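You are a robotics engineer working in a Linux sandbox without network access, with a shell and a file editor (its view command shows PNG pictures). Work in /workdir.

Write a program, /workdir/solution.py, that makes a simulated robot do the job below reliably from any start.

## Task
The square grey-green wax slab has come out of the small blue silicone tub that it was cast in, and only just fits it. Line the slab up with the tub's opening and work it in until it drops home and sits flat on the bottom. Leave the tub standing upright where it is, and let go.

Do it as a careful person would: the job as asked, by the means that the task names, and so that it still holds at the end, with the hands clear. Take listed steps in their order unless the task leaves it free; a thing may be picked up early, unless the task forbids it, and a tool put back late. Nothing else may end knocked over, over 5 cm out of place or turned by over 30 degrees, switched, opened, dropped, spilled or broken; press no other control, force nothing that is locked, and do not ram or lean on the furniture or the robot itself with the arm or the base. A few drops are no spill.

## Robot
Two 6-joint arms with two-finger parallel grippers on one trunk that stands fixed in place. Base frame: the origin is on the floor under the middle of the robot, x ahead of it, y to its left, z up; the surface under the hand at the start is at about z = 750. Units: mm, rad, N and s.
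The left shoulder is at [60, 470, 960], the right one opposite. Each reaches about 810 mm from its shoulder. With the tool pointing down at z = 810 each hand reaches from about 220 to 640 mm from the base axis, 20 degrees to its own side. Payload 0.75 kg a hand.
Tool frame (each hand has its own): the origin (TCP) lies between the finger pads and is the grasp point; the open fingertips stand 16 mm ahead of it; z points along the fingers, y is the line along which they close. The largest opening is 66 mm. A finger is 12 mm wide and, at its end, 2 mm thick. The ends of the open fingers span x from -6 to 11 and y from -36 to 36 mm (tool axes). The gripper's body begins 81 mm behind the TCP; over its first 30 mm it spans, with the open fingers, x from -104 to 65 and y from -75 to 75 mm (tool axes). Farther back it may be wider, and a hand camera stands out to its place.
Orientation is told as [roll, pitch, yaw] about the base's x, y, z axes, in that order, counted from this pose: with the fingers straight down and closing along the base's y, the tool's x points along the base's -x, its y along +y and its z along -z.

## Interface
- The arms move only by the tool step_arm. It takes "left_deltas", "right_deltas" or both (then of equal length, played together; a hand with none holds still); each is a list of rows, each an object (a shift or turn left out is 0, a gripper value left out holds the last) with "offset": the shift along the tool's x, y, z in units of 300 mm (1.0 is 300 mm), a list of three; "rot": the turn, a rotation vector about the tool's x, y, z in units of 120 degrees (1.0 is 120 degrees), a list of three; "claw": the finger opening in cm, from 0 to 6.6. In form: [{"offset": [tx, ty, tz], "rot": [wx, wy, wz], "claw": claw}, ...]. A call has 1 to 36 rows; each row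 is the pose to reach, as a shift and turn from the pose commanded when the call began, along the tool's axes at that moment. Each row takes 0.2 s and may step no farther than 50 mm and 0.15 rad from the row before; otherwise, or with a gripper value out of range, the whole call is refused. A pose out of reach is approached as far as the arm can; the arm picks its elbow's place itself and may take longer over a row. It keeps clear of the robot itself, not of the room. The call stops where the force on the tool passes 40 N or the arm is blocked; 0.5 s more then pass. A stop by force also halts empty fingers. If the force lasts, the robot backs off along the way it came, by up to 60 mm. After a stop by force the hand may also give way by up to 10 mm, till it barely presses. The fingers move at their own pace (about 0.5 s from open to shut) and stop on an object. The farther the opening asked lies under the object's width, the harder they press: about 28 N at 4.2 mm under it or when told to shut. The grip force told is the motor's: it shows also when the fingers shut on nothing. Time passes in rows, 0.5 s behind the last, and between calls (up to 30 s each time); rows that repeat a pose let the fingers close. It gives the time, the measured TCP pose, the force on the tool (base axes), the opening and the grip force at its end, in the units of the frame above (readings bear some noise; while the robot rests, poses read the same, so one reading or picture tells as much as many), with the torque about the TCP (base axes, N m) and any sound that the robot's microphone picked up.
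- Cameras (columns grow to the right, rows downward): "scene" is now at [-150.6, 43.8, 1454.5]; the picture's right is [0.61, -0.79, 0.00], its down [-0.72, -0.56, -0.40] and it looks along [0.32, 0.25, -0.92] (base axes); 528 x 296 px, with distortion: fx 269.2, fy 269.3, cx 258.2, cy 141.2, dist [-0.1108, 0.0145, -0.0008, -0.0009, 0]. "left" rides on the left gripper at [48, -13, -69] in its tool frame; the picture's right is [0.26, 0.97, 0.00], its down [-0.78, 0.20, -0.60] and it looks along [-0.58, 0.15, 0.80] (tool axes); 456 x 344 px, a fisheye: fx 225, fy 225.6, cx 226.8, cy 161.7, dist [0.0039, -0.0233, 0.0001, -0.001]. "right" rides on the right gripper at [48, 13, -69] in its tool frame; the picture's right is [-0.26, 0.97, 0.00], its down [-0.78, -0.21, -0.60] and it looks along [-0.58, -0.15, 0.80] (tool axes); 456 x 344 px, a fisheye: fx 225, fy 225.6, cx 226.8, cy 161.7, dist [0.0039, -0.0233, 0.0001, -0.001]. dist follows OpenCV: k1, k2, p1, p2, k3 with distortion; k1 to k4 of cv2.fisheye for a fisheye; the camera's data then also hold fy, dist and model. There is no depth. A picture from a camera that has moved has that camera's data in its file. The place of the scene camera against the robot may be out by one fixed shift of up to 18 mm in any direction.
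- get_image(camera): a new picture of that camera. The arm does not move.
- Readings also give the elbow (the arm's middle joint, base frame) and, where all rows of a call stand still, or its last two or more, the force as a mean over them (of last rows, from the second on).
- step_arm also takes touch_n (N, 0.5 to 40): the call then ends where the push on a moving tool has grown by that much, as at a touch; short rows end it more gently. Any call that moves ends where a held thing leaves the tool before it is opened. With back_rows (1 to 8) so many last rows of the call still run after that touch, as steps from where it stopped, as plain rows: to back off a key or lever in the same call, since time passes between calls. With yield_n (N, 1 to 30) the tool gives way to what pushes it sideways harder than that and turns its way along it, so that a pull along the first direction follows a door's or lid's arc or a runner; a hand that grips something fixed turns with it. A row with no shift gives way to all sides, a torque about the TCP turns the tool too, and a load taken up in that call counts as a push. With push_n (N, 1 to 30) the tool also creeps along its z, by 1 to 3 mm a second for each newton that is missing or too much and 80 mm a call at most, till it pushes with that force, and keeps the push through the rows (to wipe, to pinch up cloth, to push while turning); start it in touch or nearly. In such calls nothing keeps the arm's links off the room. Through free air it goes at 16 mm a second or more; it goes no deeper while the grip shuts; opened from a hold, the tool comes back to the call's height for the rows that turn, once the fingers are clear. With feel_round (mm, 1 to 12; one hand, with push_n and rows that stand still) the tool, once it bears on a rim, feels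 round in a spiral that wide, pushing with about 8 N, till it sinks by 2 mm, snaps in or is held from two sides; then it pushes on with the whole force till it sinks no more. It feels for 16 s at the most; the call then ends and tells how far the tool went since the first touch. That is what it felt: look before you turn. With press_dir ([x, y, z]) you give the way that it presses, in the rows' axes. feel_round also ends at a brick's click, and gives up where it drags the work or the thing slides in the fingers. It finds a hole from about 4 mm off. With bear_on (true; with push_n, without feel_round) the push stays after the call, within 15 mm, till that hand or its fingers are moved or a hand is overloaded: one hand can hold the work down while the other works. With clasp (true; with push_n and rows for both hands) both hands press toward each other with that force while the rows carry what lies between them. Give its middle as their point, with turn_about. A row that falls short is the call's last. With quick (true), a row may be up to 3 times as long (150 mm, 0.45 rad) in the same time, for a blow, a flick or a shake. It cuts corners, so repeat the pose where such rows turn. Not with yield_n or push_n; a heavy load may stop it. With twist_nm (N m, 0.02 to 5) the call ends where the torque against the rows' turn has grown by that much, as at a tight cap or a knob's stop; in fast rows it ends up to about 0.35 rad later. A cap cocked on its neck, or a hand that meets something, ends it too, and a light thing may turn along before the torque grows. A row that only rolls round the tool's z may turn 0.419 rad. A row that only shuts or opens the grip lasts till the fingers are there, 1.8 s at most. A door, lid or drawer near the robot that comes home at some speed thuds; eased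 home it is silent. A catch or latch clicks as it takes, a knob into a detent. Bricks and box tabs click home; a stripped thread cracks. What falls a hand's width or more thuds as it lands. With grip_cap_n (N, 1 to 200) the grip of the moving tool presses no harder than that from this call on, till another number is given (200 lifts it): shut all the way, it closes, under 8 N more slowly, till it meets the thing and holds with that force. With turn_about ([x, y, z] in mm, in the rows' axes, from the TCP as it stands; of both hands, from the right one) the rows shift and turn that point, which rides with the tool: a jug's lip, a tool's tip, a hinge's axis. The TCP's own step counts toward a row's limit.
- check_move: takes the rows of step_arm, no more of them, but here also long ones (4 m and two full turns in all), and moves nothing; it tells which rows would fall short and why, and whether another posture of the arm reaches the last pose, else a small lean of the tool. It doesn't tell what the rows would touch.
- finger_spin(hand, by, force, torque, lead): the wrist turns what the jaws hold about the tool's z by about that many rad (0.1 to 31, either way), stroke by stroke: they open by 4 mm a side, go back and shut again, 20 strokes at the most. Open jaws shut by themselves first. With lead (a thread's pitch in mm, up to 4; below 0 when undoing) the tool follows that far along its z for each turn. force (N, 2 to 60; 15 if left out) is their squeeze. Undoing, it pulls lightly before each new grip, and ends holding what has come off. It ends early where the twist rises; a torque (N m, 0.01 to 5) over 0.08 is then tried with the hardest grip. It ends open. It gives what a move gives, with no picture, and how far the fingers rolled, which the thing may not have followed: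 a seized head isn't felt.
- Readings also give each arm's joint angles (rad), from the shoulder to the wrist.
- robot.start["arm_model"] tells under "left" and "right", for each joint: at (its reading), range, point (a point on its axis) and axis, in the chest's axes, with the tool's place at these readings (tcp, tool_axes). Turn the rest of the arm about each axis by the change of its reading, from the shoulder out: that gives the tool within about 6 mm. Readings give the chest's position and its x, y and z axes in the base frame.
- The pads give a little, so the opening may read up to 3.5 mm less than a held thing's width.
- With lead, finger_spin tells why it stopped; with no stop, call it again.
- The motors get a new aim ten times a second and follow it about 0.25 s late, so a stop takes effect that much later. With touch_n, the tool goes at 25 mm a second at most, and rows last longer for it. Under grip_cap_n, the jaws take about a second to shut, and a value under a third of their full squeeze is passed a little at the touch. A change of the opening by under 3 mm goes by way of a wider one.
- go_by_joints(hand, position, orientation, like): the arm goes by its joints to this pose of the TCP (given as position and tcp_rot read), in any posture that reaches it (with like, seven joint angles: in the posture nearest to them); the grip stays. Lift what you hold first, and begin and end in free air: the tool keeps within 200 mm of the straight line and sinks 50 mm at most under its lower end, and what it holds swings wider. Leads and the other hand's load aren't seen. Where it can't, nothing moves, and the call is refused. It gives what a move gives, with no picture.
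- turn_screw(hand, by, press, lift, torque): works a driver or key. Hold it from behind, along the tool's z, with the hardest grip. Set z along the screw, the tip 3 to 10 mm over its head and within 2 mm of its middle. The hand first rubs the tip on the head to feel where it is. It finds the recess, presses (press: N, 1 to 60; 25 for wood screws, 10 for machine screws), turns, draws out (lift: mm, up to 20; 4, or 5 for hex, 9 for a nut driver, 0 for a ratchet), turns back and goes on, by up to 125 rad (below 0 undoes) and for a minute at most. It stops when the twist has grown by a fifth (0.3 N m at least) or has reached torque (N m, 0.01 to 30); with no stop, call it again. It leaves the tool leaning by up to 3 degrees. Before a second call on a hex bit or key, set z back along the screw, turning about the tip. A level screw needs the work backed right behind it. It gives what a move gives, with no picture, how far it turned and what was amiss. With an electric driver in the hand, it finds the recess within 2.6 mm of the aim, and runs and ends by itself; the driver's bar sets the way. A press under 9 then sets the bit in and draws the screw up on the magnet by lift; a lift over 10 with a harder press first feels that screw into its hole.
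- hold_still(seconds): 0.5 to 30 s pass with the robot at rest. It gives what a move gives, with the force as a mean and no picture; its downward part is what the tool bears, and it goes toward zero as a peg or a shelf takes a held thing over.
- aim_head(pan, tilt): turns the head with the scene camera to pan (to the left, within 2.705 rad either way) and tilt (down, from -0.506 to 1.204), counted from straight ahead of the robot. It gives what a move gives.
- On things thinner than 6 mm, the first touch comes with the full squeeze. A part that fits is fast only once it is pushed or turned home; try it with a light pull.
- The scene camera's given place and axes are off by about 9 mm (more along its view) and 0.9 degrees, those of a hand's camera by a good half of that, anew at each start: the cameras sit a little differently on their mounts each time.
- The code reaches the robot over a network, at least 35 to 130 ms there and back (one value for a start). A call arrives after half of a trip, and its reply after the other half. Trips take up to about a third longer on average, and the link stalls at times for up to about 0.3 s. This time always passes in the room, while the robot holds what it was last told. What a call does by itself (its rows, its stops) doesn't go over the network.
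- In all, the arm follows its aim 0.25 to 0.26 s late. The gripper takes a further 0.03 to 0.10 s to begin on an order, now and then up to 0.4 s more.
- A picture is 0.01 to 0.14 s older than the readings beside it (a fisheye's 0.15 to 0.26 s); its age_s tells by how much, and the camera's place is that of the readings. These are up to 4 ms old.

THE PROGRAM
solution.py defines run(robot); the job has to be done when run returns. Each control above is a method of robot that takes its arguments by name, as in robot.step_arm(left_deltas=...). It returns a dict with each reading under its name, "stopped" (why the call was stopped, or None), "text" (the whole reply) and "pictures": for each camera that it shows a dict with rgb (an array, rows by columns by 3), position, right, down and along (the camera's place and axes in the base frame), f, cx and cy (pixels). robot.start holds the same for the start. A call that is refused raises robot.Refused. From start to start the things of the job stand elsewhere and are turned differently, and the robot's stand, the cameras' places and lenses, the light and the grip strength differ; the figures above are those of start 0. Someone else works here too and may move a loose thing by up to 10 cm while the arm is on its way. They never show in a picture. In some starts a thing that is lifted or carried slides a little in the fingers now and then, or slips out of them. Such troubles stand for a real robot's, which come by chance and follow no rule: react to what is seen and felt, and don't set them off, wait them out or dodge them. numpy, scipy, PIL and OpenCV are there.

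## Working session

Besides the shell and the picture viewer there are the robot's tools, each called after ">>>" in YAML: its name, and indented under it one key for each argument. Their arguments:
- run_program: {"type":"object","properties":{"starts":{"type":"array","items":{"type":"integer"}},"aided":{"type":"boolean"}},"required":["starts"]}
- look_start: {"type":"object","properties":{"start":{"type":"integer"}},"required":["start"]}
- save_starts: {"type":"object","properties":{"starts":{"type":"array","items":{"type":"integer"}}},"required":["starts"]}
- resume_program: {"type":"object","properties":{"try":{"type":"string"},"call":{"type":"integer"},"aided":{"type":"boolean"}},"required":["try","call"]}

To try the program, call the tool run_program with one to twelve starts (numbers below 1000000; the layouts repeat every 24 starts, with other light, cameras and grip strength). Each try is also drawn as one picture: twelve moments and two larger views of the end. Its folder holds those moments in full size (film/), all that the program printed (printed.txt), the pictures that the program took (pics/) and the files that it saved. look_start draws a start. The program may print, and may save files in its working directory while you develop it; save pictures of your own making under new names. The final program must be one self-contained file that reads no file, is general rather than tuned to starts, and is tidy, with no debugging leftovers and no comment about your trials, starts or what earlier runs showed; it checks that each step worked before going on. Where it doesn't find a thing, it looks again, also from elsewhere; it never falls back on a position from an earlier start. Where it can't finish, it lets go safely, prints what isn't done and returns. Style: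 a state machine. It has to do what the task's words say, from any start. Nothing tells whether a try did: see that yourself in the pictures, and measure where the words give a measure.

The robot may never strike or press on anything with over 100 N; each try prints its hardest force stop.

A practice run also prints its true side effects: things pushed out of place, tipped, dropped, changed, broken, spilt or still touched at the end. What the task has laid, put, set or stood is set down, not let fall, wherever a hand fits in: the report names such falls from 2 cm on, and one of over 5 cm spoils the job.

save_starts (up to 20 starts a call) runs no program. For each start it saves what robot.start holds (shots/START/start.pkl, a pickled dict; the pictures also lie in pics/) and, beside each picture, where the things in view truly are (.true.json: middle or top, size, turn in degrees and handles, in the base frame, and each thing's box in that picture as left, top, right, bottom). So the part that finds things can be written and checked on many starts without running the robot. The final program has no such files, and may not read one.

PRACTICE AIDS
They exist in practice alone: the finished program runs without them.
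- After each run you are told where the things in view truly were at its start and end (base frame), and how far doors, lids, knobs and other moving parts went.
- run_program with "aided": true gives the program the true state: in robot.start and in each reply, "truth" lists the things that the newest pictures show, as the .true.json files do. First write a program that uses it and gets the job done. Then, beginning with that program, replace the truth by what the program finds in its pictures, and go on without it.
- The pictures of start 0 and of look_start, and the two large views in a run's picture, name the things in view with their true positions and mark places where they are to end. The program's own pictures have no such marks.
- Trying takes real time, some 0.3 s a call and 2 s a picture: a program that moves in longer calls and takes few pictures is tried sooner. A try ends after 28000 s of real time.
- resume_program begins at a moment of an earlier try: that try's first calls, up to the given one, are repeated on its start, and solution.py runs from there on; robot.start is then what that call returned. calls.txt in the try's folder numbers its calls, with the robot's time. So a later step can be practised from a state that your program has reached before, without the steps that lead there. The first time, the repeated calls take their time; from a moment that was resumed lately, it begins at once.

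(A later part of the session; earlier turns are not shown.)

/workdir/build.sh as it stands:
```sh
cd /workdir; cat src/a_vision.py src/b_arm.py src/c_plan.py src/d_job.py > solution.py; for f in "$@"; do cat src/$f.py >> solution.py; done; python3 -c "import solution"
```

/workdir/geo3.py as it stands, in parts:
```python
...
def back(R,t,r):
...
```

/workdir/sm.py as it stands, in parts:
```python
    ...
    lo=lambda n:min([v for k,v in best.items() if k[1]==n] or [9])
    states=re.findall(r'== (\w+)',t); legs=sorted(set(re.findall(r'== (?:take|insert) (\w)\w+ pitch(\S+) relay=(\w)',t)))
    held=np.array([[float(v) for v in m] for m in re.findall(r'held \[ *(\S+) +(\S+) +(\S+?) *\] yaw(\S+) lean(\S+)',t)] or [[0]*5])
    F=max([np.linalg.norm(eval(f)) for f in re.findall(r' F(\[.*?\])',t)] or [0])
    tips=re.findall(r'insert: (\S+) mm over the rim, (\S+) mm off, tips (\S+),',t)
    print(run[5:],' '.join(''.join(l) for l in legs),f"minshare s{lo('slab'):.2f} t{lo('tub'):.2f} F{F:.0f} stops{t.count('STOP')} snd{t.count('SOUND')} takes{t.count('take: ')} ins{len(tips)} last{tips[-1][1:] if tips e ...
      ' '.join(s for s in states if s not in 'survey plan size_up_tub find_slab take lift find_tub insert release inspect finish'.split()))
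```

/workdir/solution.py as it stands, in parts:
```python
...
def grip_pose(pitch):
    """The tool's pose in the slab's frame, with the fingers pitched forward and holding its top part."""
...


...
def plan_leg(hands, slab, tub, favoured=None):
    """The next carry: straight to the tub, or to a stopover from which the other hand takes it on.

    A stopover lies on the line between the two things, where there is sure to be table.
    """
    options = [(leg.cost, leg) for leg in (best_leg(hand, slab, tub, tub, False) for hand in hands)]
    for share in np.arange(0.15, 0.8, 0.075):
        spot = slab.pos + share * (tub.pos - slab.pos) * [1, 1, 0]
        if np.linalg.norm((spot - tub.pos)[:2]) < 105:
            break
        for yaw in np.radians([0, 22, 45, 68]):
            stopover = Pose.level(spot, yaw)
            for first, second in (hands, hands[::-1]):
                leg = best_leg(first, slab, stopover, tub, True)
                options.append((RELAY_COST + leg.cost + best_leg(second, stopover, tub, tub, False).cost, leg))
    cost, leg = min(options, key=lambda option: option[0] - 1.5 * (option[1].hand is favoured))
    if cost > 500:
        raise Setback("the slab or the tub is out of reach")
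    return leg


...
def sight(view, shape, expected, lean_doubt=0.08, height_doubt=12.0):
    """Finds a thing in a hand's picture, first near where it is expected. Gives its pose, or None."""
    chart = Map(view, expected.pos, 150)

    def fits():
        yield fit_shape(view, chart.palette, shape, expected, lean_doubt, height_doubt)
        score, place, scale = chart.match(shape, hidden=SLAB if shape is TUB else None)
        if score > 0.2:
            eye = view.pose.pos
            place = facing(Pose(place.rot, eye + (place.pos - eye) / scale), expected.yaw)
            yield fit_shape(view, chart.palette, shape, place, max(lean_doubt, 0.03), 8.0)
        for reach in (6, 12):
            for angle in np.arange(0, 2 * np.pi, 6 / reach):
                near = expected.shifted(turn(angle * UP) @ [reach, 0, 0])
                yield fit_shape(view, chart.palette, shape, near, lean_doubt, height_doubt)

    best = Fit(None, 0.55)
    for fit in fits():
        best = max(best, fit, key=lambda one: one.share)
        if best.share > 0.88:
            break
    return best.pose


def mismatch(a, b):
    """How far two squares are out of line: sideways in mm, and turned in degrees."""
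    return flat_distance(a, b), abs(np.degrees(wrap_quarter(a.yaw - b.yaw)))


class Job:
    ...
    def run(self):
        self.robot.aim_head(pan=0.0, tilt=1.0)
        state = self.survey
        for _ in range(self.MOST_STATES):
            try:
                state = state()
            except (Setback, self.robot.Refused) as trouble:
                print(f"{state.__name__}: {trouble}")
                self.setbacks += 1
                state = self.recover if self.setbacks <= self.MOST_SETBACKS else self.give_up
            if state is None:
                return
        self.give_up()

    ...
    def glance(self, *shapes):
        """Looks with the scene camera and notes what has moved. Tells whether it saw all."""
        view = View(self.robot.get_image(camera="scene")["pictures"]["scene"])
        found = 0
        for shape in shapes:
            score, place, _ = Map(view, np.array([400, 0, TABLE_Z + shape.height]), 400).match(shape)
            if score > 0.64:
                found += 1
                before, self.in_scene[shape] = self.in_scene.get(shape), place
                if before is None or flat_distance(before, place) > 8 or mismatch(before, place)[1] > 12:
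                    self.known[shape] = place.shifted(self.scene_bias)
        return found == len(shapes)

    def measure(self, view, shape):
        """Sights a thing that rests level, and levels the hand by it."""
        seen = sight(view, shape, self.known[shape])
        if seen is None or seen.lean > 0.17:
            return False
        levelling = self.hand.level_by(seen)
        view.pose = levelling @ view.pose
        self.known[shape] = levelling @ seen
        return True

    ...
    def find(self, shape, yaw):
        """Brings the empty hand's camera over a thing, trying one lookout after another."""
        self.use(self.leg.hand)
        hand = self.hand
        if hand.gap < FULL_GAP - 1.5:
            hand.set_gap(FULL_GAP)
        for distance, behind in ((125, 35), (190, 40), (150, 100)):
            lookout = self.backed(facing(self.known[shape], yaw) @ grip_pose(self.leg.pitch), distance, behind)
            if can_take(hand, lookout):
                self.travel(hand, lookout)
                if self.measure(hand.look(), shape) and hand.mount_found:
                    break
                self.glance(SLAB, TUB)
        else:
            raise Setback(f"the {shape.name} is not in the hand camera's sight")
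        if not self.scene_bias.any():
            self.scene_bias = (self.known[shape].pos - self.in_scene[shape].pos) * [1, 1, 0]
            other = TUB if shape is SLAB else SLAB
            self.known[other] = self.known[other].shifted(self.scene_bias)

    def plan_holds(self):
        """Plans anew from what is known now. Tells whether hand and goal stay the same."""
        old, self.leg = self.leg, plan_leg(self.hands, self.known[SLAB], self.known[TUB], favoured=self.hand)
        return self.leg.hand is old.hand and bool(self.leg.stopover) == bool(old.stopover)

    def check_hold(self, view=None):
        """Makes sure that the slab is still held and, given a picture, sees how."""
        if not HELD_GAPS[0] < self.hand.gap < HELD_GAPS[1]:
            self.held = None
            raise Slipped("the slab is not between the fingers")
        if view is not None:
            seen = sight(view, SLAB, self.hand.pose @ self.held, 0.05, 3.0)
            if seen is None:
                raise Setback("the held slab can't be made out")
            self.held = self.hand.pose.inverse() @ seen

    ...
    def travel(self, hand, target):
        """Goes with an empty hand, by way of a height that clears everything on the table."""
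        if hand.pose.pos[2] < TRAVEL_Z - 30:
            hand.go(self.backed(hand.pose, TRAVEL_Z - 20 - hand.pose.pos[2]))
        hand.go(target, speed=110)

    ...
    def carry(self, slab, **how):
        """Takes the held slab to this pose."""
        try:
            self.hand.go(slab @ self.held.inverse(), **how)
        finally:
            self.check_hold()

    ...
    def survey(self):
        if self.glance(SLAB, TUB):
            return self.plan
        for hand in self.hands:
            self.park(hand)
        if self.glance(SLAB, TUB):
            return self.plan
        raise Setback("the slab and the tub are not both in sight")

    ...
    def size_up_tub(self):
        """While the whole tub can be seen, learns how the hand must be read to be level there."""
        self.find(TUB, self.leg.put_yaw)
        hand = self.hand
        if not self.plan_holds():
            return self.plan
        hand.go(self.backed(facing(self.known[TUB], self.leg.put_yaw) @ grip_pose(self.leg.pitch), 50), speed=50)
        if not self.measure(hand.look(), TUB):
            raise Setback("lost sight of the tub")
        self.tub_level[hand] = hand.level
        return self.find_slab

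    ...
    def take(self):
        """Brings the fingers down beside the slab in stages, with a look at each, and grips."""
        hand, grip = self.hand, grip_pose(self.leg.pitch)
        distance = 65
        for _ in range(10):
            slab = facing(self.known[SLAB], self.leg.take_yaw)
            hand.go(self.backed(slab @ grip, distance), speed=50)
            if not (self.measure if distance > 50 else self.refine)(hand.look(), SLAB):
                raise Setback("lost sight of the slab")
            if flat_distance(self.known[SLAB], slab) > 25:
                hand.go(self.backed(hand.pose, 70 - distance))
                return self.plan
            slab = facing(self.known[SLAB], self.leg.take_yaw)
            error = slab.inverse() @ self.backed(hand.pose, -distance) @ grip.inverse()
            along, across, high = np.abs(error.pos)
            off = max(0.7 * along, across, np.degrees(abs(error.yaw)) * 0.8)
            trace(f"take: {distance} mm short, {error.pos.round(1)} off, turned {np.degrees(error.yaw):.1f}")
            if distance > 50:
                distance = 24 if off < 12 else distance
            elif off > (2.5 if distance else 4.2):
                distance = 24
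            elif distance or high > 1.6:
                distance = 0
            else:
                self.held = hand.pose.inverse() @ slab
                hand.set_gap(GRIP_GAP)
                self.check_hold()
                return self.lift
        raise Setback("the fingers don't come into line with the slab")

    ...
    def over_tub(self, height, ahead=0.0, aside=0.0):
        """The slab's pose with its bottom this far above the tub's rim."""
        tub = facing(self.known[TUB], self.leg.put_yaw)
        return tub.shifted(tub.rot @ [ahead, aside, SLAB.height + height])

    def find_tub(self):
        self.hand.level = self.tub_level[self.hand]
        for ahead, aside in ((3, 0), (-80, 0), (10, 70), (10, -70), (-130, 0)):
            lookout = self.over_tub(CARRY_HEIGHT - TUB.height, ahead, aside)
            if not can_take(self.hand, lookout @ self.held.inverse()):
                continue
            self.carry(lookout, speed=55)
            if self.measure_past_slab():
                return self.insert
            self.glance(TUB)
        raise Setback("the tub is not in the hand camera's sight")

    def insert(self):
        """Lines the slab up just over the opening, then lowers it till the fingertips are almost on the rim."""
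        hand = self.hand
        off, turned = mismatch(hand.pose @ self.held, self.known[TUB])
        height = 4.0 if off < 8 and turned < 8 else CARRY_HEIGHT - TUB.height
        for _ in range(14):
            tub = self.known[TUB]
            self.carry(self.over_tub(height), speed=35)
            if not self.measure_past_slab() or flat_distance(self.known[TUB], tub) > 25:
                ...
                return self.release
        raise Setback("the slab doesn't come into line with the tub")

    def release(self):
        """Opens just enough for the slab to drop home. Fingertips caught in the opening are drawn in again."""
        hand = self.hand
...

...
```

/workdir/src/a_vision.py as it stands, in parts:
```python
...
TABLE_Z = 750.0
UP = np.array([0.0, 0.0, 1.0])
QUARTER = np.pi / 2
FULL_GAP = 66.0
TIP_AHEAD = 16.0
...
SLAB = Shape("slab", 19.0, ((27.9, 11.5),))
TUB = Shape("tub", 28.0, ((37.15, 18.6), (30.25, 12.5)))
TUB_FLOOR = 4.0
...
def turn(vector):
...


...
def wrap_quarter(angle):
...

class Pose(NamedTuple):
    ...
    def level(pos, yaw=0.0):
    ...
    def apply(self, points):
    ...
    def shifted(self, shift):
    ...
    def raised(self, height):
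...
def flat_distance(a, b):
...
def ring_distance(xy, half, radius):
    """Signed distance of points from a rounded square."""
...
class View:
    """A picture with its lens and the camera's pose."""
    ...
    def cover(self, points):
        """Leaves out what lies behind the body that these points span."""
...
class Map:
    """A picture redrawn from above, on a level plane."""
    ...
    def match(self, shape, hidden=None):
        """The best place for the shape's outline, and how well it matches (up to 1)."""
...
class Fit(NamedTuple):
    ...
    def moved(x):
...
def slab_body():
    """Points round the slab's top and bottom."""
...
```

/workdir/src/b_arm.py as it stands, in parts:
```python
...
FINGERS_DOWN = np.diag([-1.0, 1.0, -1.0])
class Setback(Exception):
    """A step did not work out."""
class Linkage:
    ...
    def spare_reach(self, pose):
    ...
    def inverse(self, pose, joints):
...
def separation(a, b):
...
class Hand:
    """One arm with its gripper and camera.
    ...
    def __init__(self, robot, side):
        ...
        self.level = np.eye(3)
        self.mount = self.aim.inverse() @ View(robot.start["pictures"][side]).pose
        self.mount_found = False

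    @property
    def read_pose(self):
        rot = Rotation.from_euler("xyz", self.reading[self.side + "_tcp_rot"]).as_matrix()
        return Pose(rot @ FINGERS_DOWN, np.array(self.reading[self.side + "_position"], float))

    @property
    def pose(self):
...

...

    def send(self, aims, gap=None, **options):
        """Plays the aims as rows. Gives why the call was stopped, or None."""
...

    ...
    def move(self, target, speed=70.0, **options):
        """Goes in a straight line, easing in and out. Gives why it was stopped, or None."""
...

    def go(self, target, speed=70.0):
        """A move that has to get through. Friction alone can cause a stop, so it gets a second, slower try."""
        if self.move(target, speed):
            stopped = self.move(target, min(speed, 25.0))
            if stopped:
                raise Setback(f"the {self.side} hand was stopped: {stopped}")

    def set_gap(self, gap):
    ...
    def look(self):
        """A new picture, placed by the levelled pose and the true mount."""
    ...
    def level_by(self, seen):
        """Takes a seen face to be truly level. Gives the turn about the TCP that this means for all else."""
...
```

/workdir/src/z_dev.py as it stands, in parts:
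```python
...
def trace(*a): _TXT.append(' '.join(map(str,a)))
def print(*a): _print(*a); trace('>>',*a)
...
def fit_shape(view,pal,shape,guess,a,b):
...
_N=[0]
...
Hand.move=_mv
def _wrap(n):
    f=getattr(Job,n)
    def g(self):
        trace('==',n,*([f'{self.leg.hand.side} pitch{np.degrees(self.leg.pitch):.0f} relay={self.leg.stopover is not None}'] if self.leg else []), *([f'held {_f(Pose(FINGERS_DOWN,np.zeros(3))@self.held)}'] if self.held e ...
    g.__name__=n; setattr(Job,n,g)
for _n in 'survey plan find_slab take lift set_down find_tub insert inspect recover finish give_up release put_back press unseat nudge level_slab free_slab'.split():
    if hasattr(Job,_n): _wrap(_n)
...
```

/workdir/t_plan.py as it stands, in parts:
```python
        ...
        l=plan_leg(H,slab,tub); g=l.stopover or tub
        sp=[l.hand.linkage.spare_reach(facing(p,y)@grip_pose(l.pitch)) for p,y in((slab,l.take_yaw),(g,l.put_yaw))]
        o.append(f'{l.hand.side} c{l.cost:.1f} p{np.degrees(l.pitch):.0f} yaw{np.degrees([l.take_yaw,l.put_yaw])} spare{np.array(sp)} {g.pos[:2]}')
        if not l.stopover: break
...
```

```bash
cd /workdir; mkdir -p bak; cp -r src bak/src1
cat > src/c_plan.py <<'E'


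# ---------------------------------------------------------------- planning

DECK_FRONT, DECK_TOP = 172.0, 842.0
HAND_HULL = np.array([[x, side * y, z] for side in (1, -1) for x, y, z in (
    (6, 36, 16), (-6, 36, 16), (9, 42, 2), (-11, 42, 2), (12, 48, -12), (-16, 48, -12),
    (22, 75, -45), (-25, 75, -45), (65, 25, -62), (65, 75, -81))], float)
GRIP_DEPTH = 9.5
CARRY_HEIGHT = 43.0
LEAST_SPARE_REACH = 14.0
CLEAR_OF_TUB = 110.0
RELAY_COST = 5.0
IMPOSSIBLE = 1000.0


class Grip(NamedTuple):
    """The tool's pose in the slab's frame, and how much worse than the usual one this grip is."""
    tool: Pose
    cost: float


def make_grip(pitch, depth=GRIP_DEPTH, slide=0.0):
    """Fingers pitched forward (degrees), reaching this deep, and slid along the slab's sides."""
    pitch = np.radians(pitch)
    rot = turn([0, -pitch, 0]) @ FINGERS_DOWN
    middle = depth - 5 * abs(np.sin(pitch))
    tips = np.array([slide + 0.7 * middle * np.tan(pitch), 0, -middle])
    return Grip(Pose(rot, tips - TIP_AHEAD * rot[:, 2]), ((GRIP_DEPTH - depth) / 2) ** 2 + (slide / 10) ** 2)


USUAL_GRIPS = [make_grip(pitch) for pitch in range(-8, 25, 8)]
ODD_GRIPS = [make_grip(pitch, depth, slide) for pitch in range(-24, 37, 12)
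             for depth in (GRIP_DEPTH, 7.0, 5.0) for slide in range(-12, 13, 6)]


def facing(pose, yaw):
    """The same square, with that one of its four sides ahead which is nearest to the yaw."""
    quarters = np.round((yaw - pose.yaw) / QUARTER)
    return Pose(pose.rot @ turn(quarters * QUARTER * UP), pose.pos)


def backed(tool, distance, behind=0.0):
    """The tool drawn back along its fingers, and toward its camera's side."""
    return tool.shifted(tool.rot @ [behind, 0, -distance])


def deck_clearance(tool):
    hull = tool.apply(HAND_HULL)
    return np.maximum(hull[:, 0] - DECK_FRONT, hull[:, 2] - DECK_TOP).min()


def tub_clearance(tool, tub):
    """How near the open hand comes to the tub on the last of its way to this pose."""
    hull = (tub.inverse() @ tool).apply(np.r_[HAND_HULL, HAND_HULL - 7 * UP])
    return np.maximum(ring_distance(hull[:, :2], *TUB.rings[0]), hull[:, 2]).min()


def within_reach(hand, tool):
    return hand.linkage.spare_reach(tool) > LEAST_SPARE_REACH / 2 and deck_clearance(tool) > -5


def posture_cost(hand, place, grip, avoid):
    """How awkward it is to hold the slab at this place: stretch, twist, and what stands near.

    With no tub to avoid, the place is the tub itself, where a stretched arm is too coarse.
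    """
    tool = place @ grip.tool
    spare, yaw = hand.linkage.spare_reach(tool.raised(40)), abs(place.yaw)
    if spare < LEAST_SPARE_REACH or yaw > 1.7:
        return IMPOSSIBLE
    pitch, roll = -np.arcsin(tool.rot[2, :2])
    cost = (max(0, 85 - spare) / (28 if avoid is None else 40)) ** 2 + yaw ** 4
    cost += ((pitch - 0.07) / 0.35) ** 2 + (roll / 0.25) ** 2 + (max(0, 15 - deck_clearance(tool)) / 6) ** 2
    if avoid is not None:
        clearance = tub_clearance(tool, avoid)
        cost += (max(0, 18 - clearance) / 5) ** 2 + IMPOSSIBLE * (clearance < 1.5)
    return cost


def best_way(hand, place, grip, avoid):
    """The least cost of holding the slab at this place, and the yaw of the side that is then ahead."""
    ways = [facing(place, yaw) for yaw in (-QUARTER, 0, QUARTER)]
    return min((posture_cost(hand, way, grip, avoid), way.yaw) for way in ways)


class Leg(NamedTuple):
    """One hand's carry: the slab's yaw when taken and when put, and where it goes (None: the tub)."""
    cost: float
    hand: Hand
    grip: Pose
    take_yaw: float
    put_yaw: float
    stopover: Pose = None


def cheapest(legs):
    return min(legs, key=lambda leg: leg.cost)


def best_leg(hand, slab, tub, stopover=None):
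    legs = []
    for grip in USUAL_GRIPS:
        take_cost, take_yaw = best_way(hand, slab, grip, tub)
        put_cost, put_yaw = best_way(hand, stopover or tub, grip, stopover and tub)
        legs.append(Leg(take_cost + put_cost, hand, grip.tool, take_yaw, put_yaw, stopover))
    return cheapest(legs)


def plan_leg(hands, slab, tub, favoured=None):
    """The next carry: straight to the tub, or to a stopover from which the other hand takes it on.

    A stopover lies on the line between the two things, where there is sure to be table.
    """
    legs = [best_leg(hand, slab, tub) for hand in hands]
    for share in np.arange(0.15, 0.8, 0.075):
        for yaw in np.radians([0, 22, 45, 68]):
            spot = Pose.level(slab.pos + share * (tub.pos - slab.pos) * [1, 1, 0], yaw)
            if flat_distance(spot, tub) > CLEAR_OF_TUB:
                for first, second in (hands, hands[::-1]):
                    leg = best_leg(first, slab, tub, spot)
                    legs.append(leg._replace(cost=RELAY_COST + leg.cost + best_leg(second, spot, tub).cost))
    leg = min(legs, key=lambda leg: leg.cost - 1.5 * (leg.hand is favoured))
    return leg if leg.cost < IMPOSSIBLE else None


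def plan_put_down(leg, slab, tub, farthest):
    """The leg, sent to a free spot near the tub. The table is bare up to x = farthest."""
    legs, grip = [], Grip(leg.grip, 0.0)
    for distance in (CLEAR_OF_TUB + 10, CLEAR_OF_TUB + 70):
        for angle in np.arange(0, 2 * np.pi, np.pi / 8):
            place = tub.pos + turn(angle * UP) @ [distance, 0, SLAB.height - TUB.height]
            if DECK_FRONT + 65 < place[0] < farthest:
                spot = Pose.level(place)
                cost, yaw = best_way(leg.hand, spot, grip, tub)
                legs.append(leg._replace(cost=cost + flat_distance(spot, slab) / 60, put_yaw=yaw, stopover=spot))
    if not legs or cheapest(legs).cost >= IMPOSSIBLE:
        raise Setback("no free spot for the slab is within reach")
    return cheapest(legs)


def plan_odd_take(hands, slab, tub):
    """A way to pick up a slab that lies on or against the tub, or None."""
    legs = []
    for hand in hands:
        for grip in ODD_GRIPS:
            cost, yaw = best_way(hand, slab, grip, tub)
            lowest = (facing(slab, yaw) @ grip.tool).apply(HAND_HULL)[:, 2].min()
            if cost < IMPOSSIBLE and lowest > tub.pos[2] - TUB.height + 4:
                legs.append(Leg(cost + grip.cost, hand, grip.tool, yaw, yaw))
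    return cheapest(legs) if legs else None
E
python3 - <<'E'
import re
p='/workdir/src/b_arm.py'; s=open(p).read()
s=s.replace('''    def go(self, target, speed=70.0):
        """A move that has to get through. Friction alone can cause a stop, so it gets a second, slower try."""
        if self.move(target, speed):
            stopped = self.move(target, min(speed, 25.0))
            if stopped:
                raise Setback(f"the {self.side} hand was stopped: {stopped}")
''','''    def go(self, target, speed=70.0, check=lambda: None):
        """A move that has to get through. Friction alone can cause a stop, so it gets a second, slower try."""
        for pace in (speed, min(speed, 25.0)):
            stopped = self.move(target, pace)
            check()
            if not stopped:
                return
        raise Setback(f"the {self.side} hand was stopped: {stopped}")

    def sink(self, depth):
        """Creeps down at the end of a descent. No joint turns back, so the hand can't overshoot."""
        goal, allowed = self.pose.pos[2] - depth, depth + 6
        while True:
            step = min(self.pose.pos[2] - goal, 5.0, allowed)
            if step < 0.8 or self.send([self.aim.raised(-step * share) for share in (0.5, 1, 1)]):
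                return
            allowed -= step
''')
s=s.replace('''    def send(self, aims''','''    @property
    def squeeze(self):
        return self.reading[self.side + "_gripper_force"]

    def send(self, aims''')
open(p,'w').write(s)
E
cat > src/d_job.py <<'E'


# ---------------------------------------------------------------- the job

HELD_GAPS = (49.0, 58.0)
GRIP_GAP = 44.0
RELEASE_GAP = 59.5
TIPS_OVER_RIM = 2.3
TRAVEL_Z = 885.0
SEAT = TUB_FLOOR + SLAB.height - TUB.height
OVER_RIM = CARRY_HEIGHT - TUB.height


def sight(view, shape, expected, lean_doubt=0.08, height_doubt=12.0):
    """Finds a thing in a hand's picture, first near where it is expected. Gives its pose, or None."""
    chart = Map(view, expected.pos, 150)

    def fits():
        yield fit_shape(view, chart.palette, shape, expected, lean_doubt, height_doubt)
        score, place, scale = chart.match(shape, hidden=SLAB if shape is TUB else None)
        if score > 0.2:
            eye = view.pose.pos
            place = facing(Pose(place.rot, eye + (place.pos - eye) / scale), expected.yaw)
            yield fit_shape(view, chart.palette, shape, place, max(lean_doubt, 0.03), 8.0)
        for reach in (6, 12):
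            for angle in np.arange(0, 2 * np.pi, 6 / reach):
                near = expected.shifted(turn(angle * UP) @ [reach, 0, 0])
                yield fit_shape(view, chart.palette, shape, near, lean_doubt, height_doubt)

    best = Fit(None, 0.52)
    for fit in fits():
        best = max(best, fit, key=lambda one: one.share)
        if best.share > 0.88:
            break
    return best.pose


def sight_fallen(view, tub):
    """Finds a slab that may lie in, on or against the tub at any slant. Gives its pose, or None."""
    chart = Map(view, tub.pos, 150)
    best = fit_shape(view, chart.palette, SLAB, tub.raised(SEAT), 0.08, 6.0)
    score, place, _ = chart.match(SLAB)
    if best.share > 0.88 or score < 0.2:
        return best.pose if best.share > 0.52 else None
    eye = view.pose.pos
    slants = [np.zeros(3)] + [turn(k * QUARTER / 2 * UP) @ [0.45, 0, 0] for k in range(8)]
    for height in (-7, 6, 19):
        middle = place.pos + (eye - place.pos) * height / (eye - place.pos)[2]
        for slant in slants:
            fit = fit_shape(view, chart.palette, SLAB, Pose(turn(slant) @ place.rot, middle), 0.25, 12.0)
            best = max(best, fit, key=lambda one: one.share)
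    return best.pose if best.share > 0.52 else None


def mismatch(a, b):
    """How far two squares are out of line: sideways in mm, and turned in degrees."""
    return flat_distance(a, b), abs(np.degrees(wrap_quarter(a.yaw - b.yaw)))


class Job:
    """The state machine. Each state is a method that gives the next state, or raises a Setback."""
    MOST_SETBACKS = 10
    MOST_STATES = 120

    def __init__(self, robot):
        self.robot = robot
        self.hands = (Hand(robot, "left"), Hand(robot, "right"))
        self.hand = None
        self.leg = None
        self.tub_leg = None
        self.tub_level = {}
        self.held = None
        self.perched = False
        self.known = {}
        self.in_scene = {}
        self.scene_bias = np.zeros(3)
        self.farthest = 0.0

    def run(self):
        state, setbacks = self.survey, 0
        for _ in range(self.MOST_STATES):
            try:
                state = state()
            except (Setback, self.robot.Refused) as trouble:
                print(f"{state.__name__}: {trouble}")
                state, setbacks = self.recover, setbacks + 1
            if state is None:
                return
            if setbacks > self.MOST_SETBACKS:
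                break
        self.give_up()

    # ---- looking

    def glance(self, *shapes):
        """Looks with the scene camera and notes what has moved. Tells whether it saw all."""
        view = View(self.robot.get_image(camera="scene")["pictures"]["scene"])
        found = 0
        for shape in shapes:
            chart = Map(view, np.array([400, 0, TABLE_Z + shape.height]), 400)
            score, place, _ = chart.match(shape, hidden=SLAB if shape is TUB else None)
            trace(f"glance {shape.name} {score:.2f} {place.pos.round()}")
            if score > 0.64:
                found += 1
                before, self.in_scene[shape] = self.in_scene.get(shape), place
                if before is None or flat_distance(before, place) > 8 or mismatch(before, place)[1] > 12:
                    self.known[shape] = place.shifted(self.scene_bias)
        return found == len(shapes)

    def measure(self, view, shape):
        """Sights a thing that rests level, and levels the hand by it."""
        seen = sight(view, shape, self.known[shape])
        if seen is None or seen.lean > 0.17:
            return False
        levelling = self.hand.level_by(seen)
        view.pose = levelling @ view.pose
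        self.known[shape] = levelling @ seen
        return True

    def refine(self, view, shape):
        """Sights a thing again, trusting its known height and slant, and the hand's level."""
        slanted = shape is SLAB and self.perched
        seen = sight(view, shape, self.known[shape], *((0.06, 4.0) if slanted else (0.015, 2.5)))
        if seen is not None:
            self.known[shape] = seen if slanted else Pose.level(seen.pos, seen.yaw)
        return seen is not None

    def check_hold(self):
        if not HELD_GAPS[0] < self.hand.gap < HELD_GAPS[1] or self.hand.squeeze < 3:
            self.held = None
            raise Setback("the slab is not between the fingers")

    def look_past_slab(self):
        """Sees how the slab is held, and where the tub is from what shows of it. Tells whether it saw both."""
        view = self.hand.look()
        slab = sight(view, SLAB, self.hand.pose @ self.held, 0.06, 3.5)
        if slab is not None:
            self.held = self.hand.pose.inverse() @ slab
        view.cover((self.hand.pose @ self.held).apply(slab_body()))
        return self.refine(view, TUB) and slab is not None

    def find(self, shape, yaw):
        """Brings the empty hand's camera over a thing, trying one lookout after another."""
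        self.use(self.leg.hand)
        hand = self.hand
        for distance, behind in ((125, 35), (190, 40), (150, 100)):
            lookout = backed(facing(self.known[shape], yaw) @ self.leg.grip, distance, behind)
            if within_reach(hand, lookout):
                self.travel(hand, lookout)
                if self.measure(hand.look(), shape) and hand.mount_found:
                    break
                self.glance(SLAB, TUB)
        else:
            raise Setback(f"the {shape.name} is not in the hand camera's sight")
        if not self.scene_bias.any() and flat_distance(self.known[shape], self.in_scene[shape]) < 55:
            self.scene_bias = (self.known[shape].pos - self.in_scene[shape].pos) * [1, 1, 0]
            other = TUB if shape is SLAB else SLAB
            self.known[other] = self.known[other].shifted(self.scene_bias)

    def plan_holds(self):
        """Plans anew from what is known now. Tells whether hand and goal stay the same."""
        leg = plan_leg(self.hands, self.known[SLAB], self.known[TUB], favoured=self.hand)
        same = leg and leg.hand is self.hand and bool(leg.stopover) == bool(self.leg.stopover)
        self.leg = leg if same else self.leg
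        return same

    # ---- moving

    @staticmethod
    def travel(hand, target):
        """Goes with an empty hand, by way of a height that clears everything on the table."""
        if hand.pose.pos[2] < TRAVEL_Z - 10:
            hand.go(backed(hand.pose, TRAVEL_Z - hand.pose.pos[2]))
        hand.go(target, speed=110)

    def park(self, hand, spread=0.72):
        home = Pose(FINGERS_DOWN, np.array([300.0, spread * hand.linkage.shoulder[1], 950.0]))
        if separation(hand.pose, home)[0] > 40:
            self.travel(hand, home)

    def use(self, hand):
        self.park(self.hands[hand is self.hands[0]])
        self.hand = hand
        if hand.gap < FULL_GAP - 1.5:
            hand.set_gap(FULL_GAP)

    def carry(self, slab, speed):
        """Takes the held slab to this pose."""
        self.hand.go(slab @ self.held.inverse(), speed, self.check_hold)

    def over_tub(self, height, ahead=0.0, aside=0.0):
        """The slab's pose with its bottom this far above the tub's rim."""
        tub = facing(self.known[TUB], self.leg.put_yaw)
        return tub.shifted(tub.rot @ [ahead, aside, SLAB.height + height])

    def tips_over_rim(self):
        return self.hand.pose.apply(HAND_HULL)[:, 2].min() - self.known[TUB].pos[2]

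    def misalignment(self):
        """Looks again, and sums up in one figure (about mm) how far the held slab is out of line with the tub."""
        before = self.known[TUB]
        if not self.look_past_slab() or flat_distance(self.known[TUB], before) > 25:
            raise Setback("lost sight of the slab or the tub")
        slab = self.hand.pose @ self.held
        off, turned = mismatch(slab, self.known[TUB])
        trace(f"insert: {off:.1f} mm off, tips {self.tips_over_rim():.1f}, turned {turned:.1f}, leaning {np.degrees(slab.lean):.1f}")
        return max(off, 0.8 * turned, 0.6 * np.degrees(slab.lean))

    def hover_over_tub(self, distance):
        """Brings the empty hand over the tub as it would stand to put the slab in, and takes a picture."""
        tub = facing(self.known[TUB], self.tub_leg.put_yaw)
        self.hand.go(backed(tub @ self.tub_leg.grip, distance), speed=50)
        return self.hand.look()

    # ---- states

    def survey(self):
        """Finds both things with the scene camera, clearing its view and turning it if need be."""
        self.perched = False
        for spread, pan in ((None, 0.0), (0.72, 0.0), (1.0, 0.35), (1.0, -0.35)):
            for hand in self.hands if spread else ():
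                self.park(hand, spread)
            self.robot.aim_head(pan=pan, tilt=1.0)
            seen = self.glance(SLAB, TUB)
            if self.tub_leg and (spread or seen):
                if not seen or flat_distance(self.known[SLAB], self.known[TUB]) < 95:
                    return self.return_to_tub
            if seen:
                self.farthest = self.farthest or max(thing.pos[0] for thing in self.known.values()) - 15
                return self.plan
        raise Setback("the slab and the tub are not both in sight")

    def plan(self):
        self.leg = plan_leg(self.hands, self.known[SLAB], self.known[TUB], favoured=self.hand)
        if self.leg is None:
            self.leg = plan_odd_take(self.hands, self.known[SLAB], self.known[TUB])
            if self.leg is None:
                raise Setback("the slab or the tub is out of reach")
            self.leg = plan_put_down(self.leg, self.known[SLAB], self.known[TUB], self.farthest)
            self.find(SLAB, self.leg.take_yaw)
            return self.take
        return self.find_slab if self.leg.stopover or self.leg.hand in self.tub_level else self.size_up_tub

    def size_up_tub(self):
        """While the whole tub can be seen, learns how the hand must be read to be level there."""
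        self.find(TUB, self.leg.put_yaw)
        if not self.plan_holds():
            return self.plan
        self.tub_leg = self.leg
        if not self.measure(self.hover_over_tub(50), TUB):
            raise Setback("lost sight of the tub")
        self.tub_level[self.hand] = self.hand.level
        return self.find_slab

    def find_slab(self):
        self.find(SLAB, self.leg.take_yaw)
        return self.take if self.plan_holds() else self.plan

    def take(self):
        """Brings the fingers down beside the slab in stages, with a look at each, and grips."""
        hand, grip, yaw = self.hand, self.leg.grip, self.leg.take_yaw
        distance = 65
        for _ in range(10):
            slab = facing(self.known[SLAB], yaw)
            hand.go(backed(slab @ grip, distance or 3), speed=50)
            if not distance:
                hand.sink(hand.pose.pos[2] - (slab @ grip).pos[2])
            if not (self.measure if distance > 50 and not self.perched else self.refine)(hand.look(), SLAB):
                raise Setback("lost sight of the slab")
            if flat_distance(self.known[SLAB], slab) > 25:
                raise Setback("the slab has been moved")
            slab = facing(self.known[SLAB], yaw)
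            error = slab.inverse() @ backed(hand.pose, -distance) @ grip.inverse()
            along, across, high = np.abs(error.pos)
            off = max(0.7 * along, across, 0.8 * np.degrees(abs(error.yaw)))
            trace(f"take: {distance} mm short, {error.pos.round(1)} off, turned {np.degrees(error.yaw):.1f}")
            if distance > 50:
                distance = 24 if off < 12 else distance
            elif off > (2.5 if distance else 4.2):
                distance = 24
            elif distance or high > 1.8:
                distance = 0
            else:
                self.held = hand.pose.inverse() @ slab
                hand.set_gap(GRIP_GAP)
                self.check_hold()
                return self.lift
        raise Setback("the fingers don't come into line with the slab")

    def lift(self):
        """Lifts the slab just enough to clear the tub, so that it can never fall far."""
        slab = self.hand.pose @ self.held
        lowest = slab.apply(slab_body())[:, 2].min()
        rise = max(self.known[TUB].pos[2] + 8 - lowest, 5) if self.perched else CARRY_HEIGHT
        self.perched = False
        self.carry(slab.raised(rise), speed=45)
        return self.set_down if self.leg.stopover else self.find_tub

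    def set_down(self):
        """Lays the slab on the table at the leg's stopover."""
        hand, spot = self.hand, facing(self.leg.stopover, self.leg.put_yaw)
        self.carry(spot.raised(CARRY_HEIGHT), speed=55)
        self.look_past_slab()
        if flat_distance(spot, self.known[TUB]) < CLEAR_OF_TUB - 25:
            raise Setback("the tub is in the way")
        self.carry(spot.raised(12), speed=40)
        hand.move(spot.raised(-10) @ self.held.inverse(), speed=15, touch_n=6)
        self.known[SLAB], self.held = Pose.level(spot.pos, spot.yaw), None
        hand.set_gap(FULL_GAP)
        hand.go(backed(hand.pose, 70))
        if not self.measure(hand.look(), SLAB):
            raise Setback("the slab isn't where it was laid")
        return self.plan

    def find_tub(self):
        """Carries the slab over the tub, and looks about if the tub is no longer there."""
        self.hand.level = self.tub_level[self.hand]
        self.tub_leg = self.leg
        for ahead, aside in ((3, 0), (-80, 0), (10, 70), (10, -70), (-130, 0)):
            lookout = self.over_tub(OVER_RIM, ahead, aside)
            if within_reach(self.hand, lookout @ self.held.inverse()):
                self.carry(lookout, speed=55)
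                if self.look_past_slab():
                    return self.line_up
                self.glance(TUB)
        raise Setback("the tub is not in the hand camera's sight")

    def line_up(self):
        """Brings the slab level, square and centred just over the opening."""
        hand = self.hand
        if not within_reach(hand, self.over_tub(OVER_RIM) @ self.held.inverse()):
            raise Setback(f"the tub is out of the {hand.side} hand's reach")
        off = max(mismatch(hand.pose @ self.held, self.known[TUB]))
        for _ in range(8):
            near = off < 8
            self.carry(self.over_tub(5.0 if near else OVER_RIM), speed=35)
            off = self.misalignment()
            if near and off < 2.2:
                return self.work_in
        raise Setback("the slab doesn't come into line with the tub")

    def work_in(self):
        """Lowers the slab into the opening till the fingertips are almost on the rim."""
        hand = self.hand
        if self.tips_over_rim() > TIPS_OVER_RIM + 6:
            below_tips = self.held.inverse().apply(HAND_HULL)[:, 2].min() + SLAB.height
            self.carry(self.over_tub(TIPS_OVER_RIM + 4 - below_tips), speed=30)
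        for _ in range(3):
            hand.sink(self.tips_over_rim() - TIPS_OVER_RIM)
            self.check_hold()
            if self.misalignment() > 3.5 or self.tips_over_rim() < 0.3:
                break
            if self.tips_over_rim() < TIPS_OVER_RIM + 2:
                return self.release
        return self.line_up

    def release(self):
        """Opens just enough for the slab to drop home. Fingertips caught in the opening are drawn in again."""
        hand = self.hand
        hand.set_gap(RELEASE_GAP)
        if hand.gap < RELEASE_GAP - 1.5:
            hand.set_gap(GRIP_GAP)
            self.check_hold()
            return self.line_up
        self.held = None
        hand.go(hand.pose.raised(25), speed=35)
        return self.inspect

    def return_to_tub(self):
        self.use(self.tub_leg.hand)
        self.hand.level = self.tub_level.get(self.hand, self.hand.level)
        self.travel(self.hand, backed(facing(self.known[TUB], self.tub_leg.put_yaw) @ self.tub_leg.grip, 125))
        return self.inspect

    def inspect(self):
        """Looks at the tub. The job is done only if the slab lies level in it, as deep as the bottom lets it."""
        self.use(self.hand)
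        view = self.hover_over_tub(65)
        slab = sight_fallen(view, self.known[TUB])
        if slab is not None:
            view.cover(slab.apply(slab_body()[:len(slab_body()) // 2]))
        if not self.refine(view, TUB) or slab is None:
            self.tub_leg = self.tub_leg if slab is not None else None
            raise Setback("the slab and the tub can't both be made out")
        tub, self.known[SLAB] = self.known[TUB], slab
        depth, off = slab.pos[2] - tub.pos[2], flat_distance(slab, tub)
        trace(f"inspect: depth {depth:.1f} off {off:.1f} lean {np.degrees(slab.lean):.1f} turned {mismatch(slab, tub)[1]:.1f}")
        if off < 4 and depth < SEAT + 2.5 and slab.lean < 0.07:
            return self.finish
        if off > 45 and depth < SEAT + 2 and slab.lean < 0.12:
            self.known[SLAB] = Pose.level(slab.pos, slab.yaw)
            return self.plan
        return self.free_slab

    def free_slab(self):
        """Takes a slab that is perched on the tub back to the table, or else presses it in."""
        slab, tub = self.known[SLAB], self.known[TUB]
        leg = plan_odd_take([self.hand], slab, tub)
        if leg is None:
            return self.press
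        self.leg, self.perched = plan_put_down(leg, slab, tub, self.farthest), True
        return self.take

    def press(self):
        """Presses lightly with the shut fingers on the high side of a slab that sticks in the opening."""
        hand, slab = self.hand, self.known[SLAB]
        tub = facing(self.known[TUB], self.tub_leg.put_yaw)
        if flat_distance(slab, tub) > 20:
            raise Setback("the slab can't be gripped where it lies")
        uphill = -slab.rot[:, 2] * [1, 1, 0]
        spot = tub.pos + 16 * uphill / max(np.linalg.norm(uphill), 0.05)
        tool = backed(Pose(tub.rot @ self.tub_leg.grip.rot, spot), TIP_AHEAD)
        hand.set_gap(0.0)
        hand.go(tool.raised(slab.apply(slab_body())[:, 2].max() - spot[2] + 10), speed=40)
        hand.move(tool.raised(SEAT - 3), speed=15, touch_n=10)
        hand.go(tool.raised(40), speed=40)
        return self.inspect

    def recover(self):
        """After a setback: a held slab is laid down in a free spot, and all is looked at afresh."""
        hand = self.hand
        if self.held is not None:
            self.check_hold()
            slab = hand.pose @ self.held
            clear = self.known[TUB].pos[2] + OVER_RIM + SLAB.height
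            self.carry(slab.raised(max(clear - slab.pos[2], 0)), speed=35)
            self.leg = plan_put_down(self.leg, slab, self.known[TUB], self.farthest)
            return self.set_down
        if hand is not None:
            hand.go(hand.pose.raised(np.clip(TRAVEL_Z - hand.pose.pos[2], 0, 50)), speed=40)
            self.park(hand)
        return self.survey

    def finish(self):
        self.park(self.hand)
        print("Done: the slab sits flat on the bottom of the upright tub, and the hands are clear.")

    def give_up(self):
        """Lowers a held slab onto whatever is under it, lets go and draws back."""
        hand = self.hand
        try:
            if self.held is not None:
                hand.move(hand.pose.raised(-CARRY_HEIGHT - 12), speed=20, touch_n=6)
                hand.set_gap(RELEASE_GAP)
            if hand is not None:
                hand.go(hand.pose.raised(40), speed=40)
                self.park(hand)
        except (Setback, self.robot.Refused) as trouble:
            print(f"give_up: {trouble}")
        print("Not done: the slab has not been seen to sit on the bottom of the tub.")


def run(robot):
    Job(robot).run()
E
python3 - <<'E'
p='/workdir/src/z_dev.py'; s=open(p).read()
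s=s.replace("pitch{np.degrees(self.leg.pitch):.0f}","pitch{np.degrees(-np.arcsin(self.leg.grip.rot[2,0])):.0f}")
s=s.replace("'survey plan find_slab take lift set_down find_tub insert inspect recover finish give_up release put_back press unseat nudge level_slab free_slab'","'survey plan size_up_tub find_slab take lift set_down find_tub line_up work_in inspect recover finish give_up release return_to_tub press free_slab'")
s=s.replace("def _wrap(n):","""_sink=Hand.sink
def _sk(self,d):
    p=self.pose.pos; n=_N[0]; _sink(self,d); trace(f"    #{_N[0]} sink {d:.1f} went {np.round(self.pose.pos-p,1)} in {_N[0]-n} gap{self.gap} sq{self.squeeze}")
Hand.sink=_sk
def _wrap(n):""")
open(p,'w').write(s)
p='/workdir/sm.py'; s=open(p).read()
s=s.replace("(?:take|insert)","(?:take|line_up)").replace(r"r'insert: (\S+) mm over the rim, (\S+) mm off, tips (\S+),'",r"r'insert: ()(\S+) mm off, tips (\S+),'").replace("find_tub insert release","find_tub line_up work_in release")
s=s.replace("""      ' '.join(s for""","""      re.findall(r'inspect: depth (\\S+) off (\\S+) lean (\\S+)',t), ' '.join(s for""")
open(p,'w').write(s)
p='/workdir/t_plan.py'; s=open(p).read()
s=s.replace("grip_pose(l.pitch)","l.grip").replace("np.degrees(l.pitch)","np.degrees(-np.arcsin(l.grip.rot[2,0]))")
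open(p,'w').write(s)
E
sh build.sh z_dev; python3 t_plan.py
```

```text
0 [252.0, 229.0] left c1.3 p-0 yaw[ 10. -10.] spare[297.  62.] [361.  18.] 0.4
1 [350.0, 35.0] right c2.0 p8 yaw[-10. -20.] spare[ 33. 159.] [ 367. -132.] 0.3
2 [410.0, 197.0] left c0.7 p-0 yaw[-44. -41.] spare[162. 128.] [293.  54.] 0.3
3 [402.0, 140.0] left c5.8 p8 yaw[ 1. 22.] spare[151.  67.] [353.  12.] -> right c0.4 p8 yaw[22.  3.] spare[ 65. 180.] [ 308. -104.] 0.5
4 [291.0, 120.0] left c2.0 p-8 yaw[ 39. -34.] spare[188.  89.] [235.  10.] 0.0
5 [369.0, 252.0] left c0.8 p-8 yaw[-22.  26.] spare[199. 140.] [238.  39.] 0.5
6 [404.0, 60.0] right c3.1 p24 yaw[25. 14.] spare[ 44. 173.] [348. -68.] 0.1
7 [372.0, 51.0] right c1.7 p16 yaw[32. 16.] spare[ 49. 237.] [ 338. -160.] 0.3
8 [258.0, 163.0] left c5.8 p-0 yaw[15. 22.] spare[240.  98.] [316.  32.] -> right c0.6 p8 yaw[ 22. -38.] spare[ 64. 113.] [369. -87.] 0.4
9 [432.0, 164.0] left c3.6 p16 yaw[-24.  -1.] spare[179.  40.] [309. -63.] 0.3
10 [302.0, 26.0] right c0.8 p-0 yaw[-26.  -1.] spare[ 54. 131.] [ 444. -192.] 0.3
11 [355.0, 54.0] right c2.3 p16 yaw[  6. -11.] spare[ 36. 128.] [ 427. -118.] 0.2
12 [241.0, 39.0] right c2.3 p-8 yaw[-22.  43.] spare[ 66. 144.] [255. -82.] 0.0
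13 [337.0, 2.0] right c1.8 p8 yaw[-10.  61.] spare[68. 75.] [427. -49.] 0.0
14 [377.0, -30.0] right c2.4 p8 yaw[-45.  26.] spare[ 58. 191.] [ 336. -127.] 0.0
15 [364.0, 174.0] left c0.1 p8 yaw[9. 3.] spare[198. 110.] [358.  55.] 0.0
16 [384.0, 86.0] left c0.4 p-0 yaw[20. 43.] spare[103. 104.] [285.  22.] 0.0
17 [504.0, 94.0] left c11.5 p24 yaw[-13. -45.] spare[98. 46.] [498.  -3.] -> right c3.1 p24 yaw[ 45. -11.] spare[ 51. 136.] [ 487. -166.] 0.4
18 [356.0, 36.0] right c2.1 p16 yaw[61.  5.] spare[ 77. 115.] [415. -75.] 0.0
19 [350.0, 143.0] left c6.8 p8 yaw[ 7. 22.] spare[184.  61.] [385.  25.] -> right c1.3 p16 yaw[ 22. -30.] spare[60. 87.] [417. -81.] 0.3
20 [435.0, 191.0] left c7.2 p16 yaw[  4. -45.] spare[180.  64.] [407. -18.] -> right c0.8 p8 yaw[45. 23.] spare[ 65. 180.] [ 388. -158.] 0.5
21 [454.0, 184.0] left c0.8 p8 yaw[ 37. -36.] spare[127.  71.] [414.  33.] 0.1
22 [373.0, 133.0] left c6.9 p8 yaw[ 17. -45.] spare[158.  68.] [394.  12.] -> right c1.2 p16 yaw[45. 21.] spare[ 76. 168.] [ 419. -136.] 0.4
23 [468.0, 199.0] left c8.3 p16 yaw[-43. -45.] spare[173.  59.] [436.  -4.] -> right c1.4 p16 yaw[45. 17.] spare[ 64. 172.] [ 414. -139.] 0.5
```

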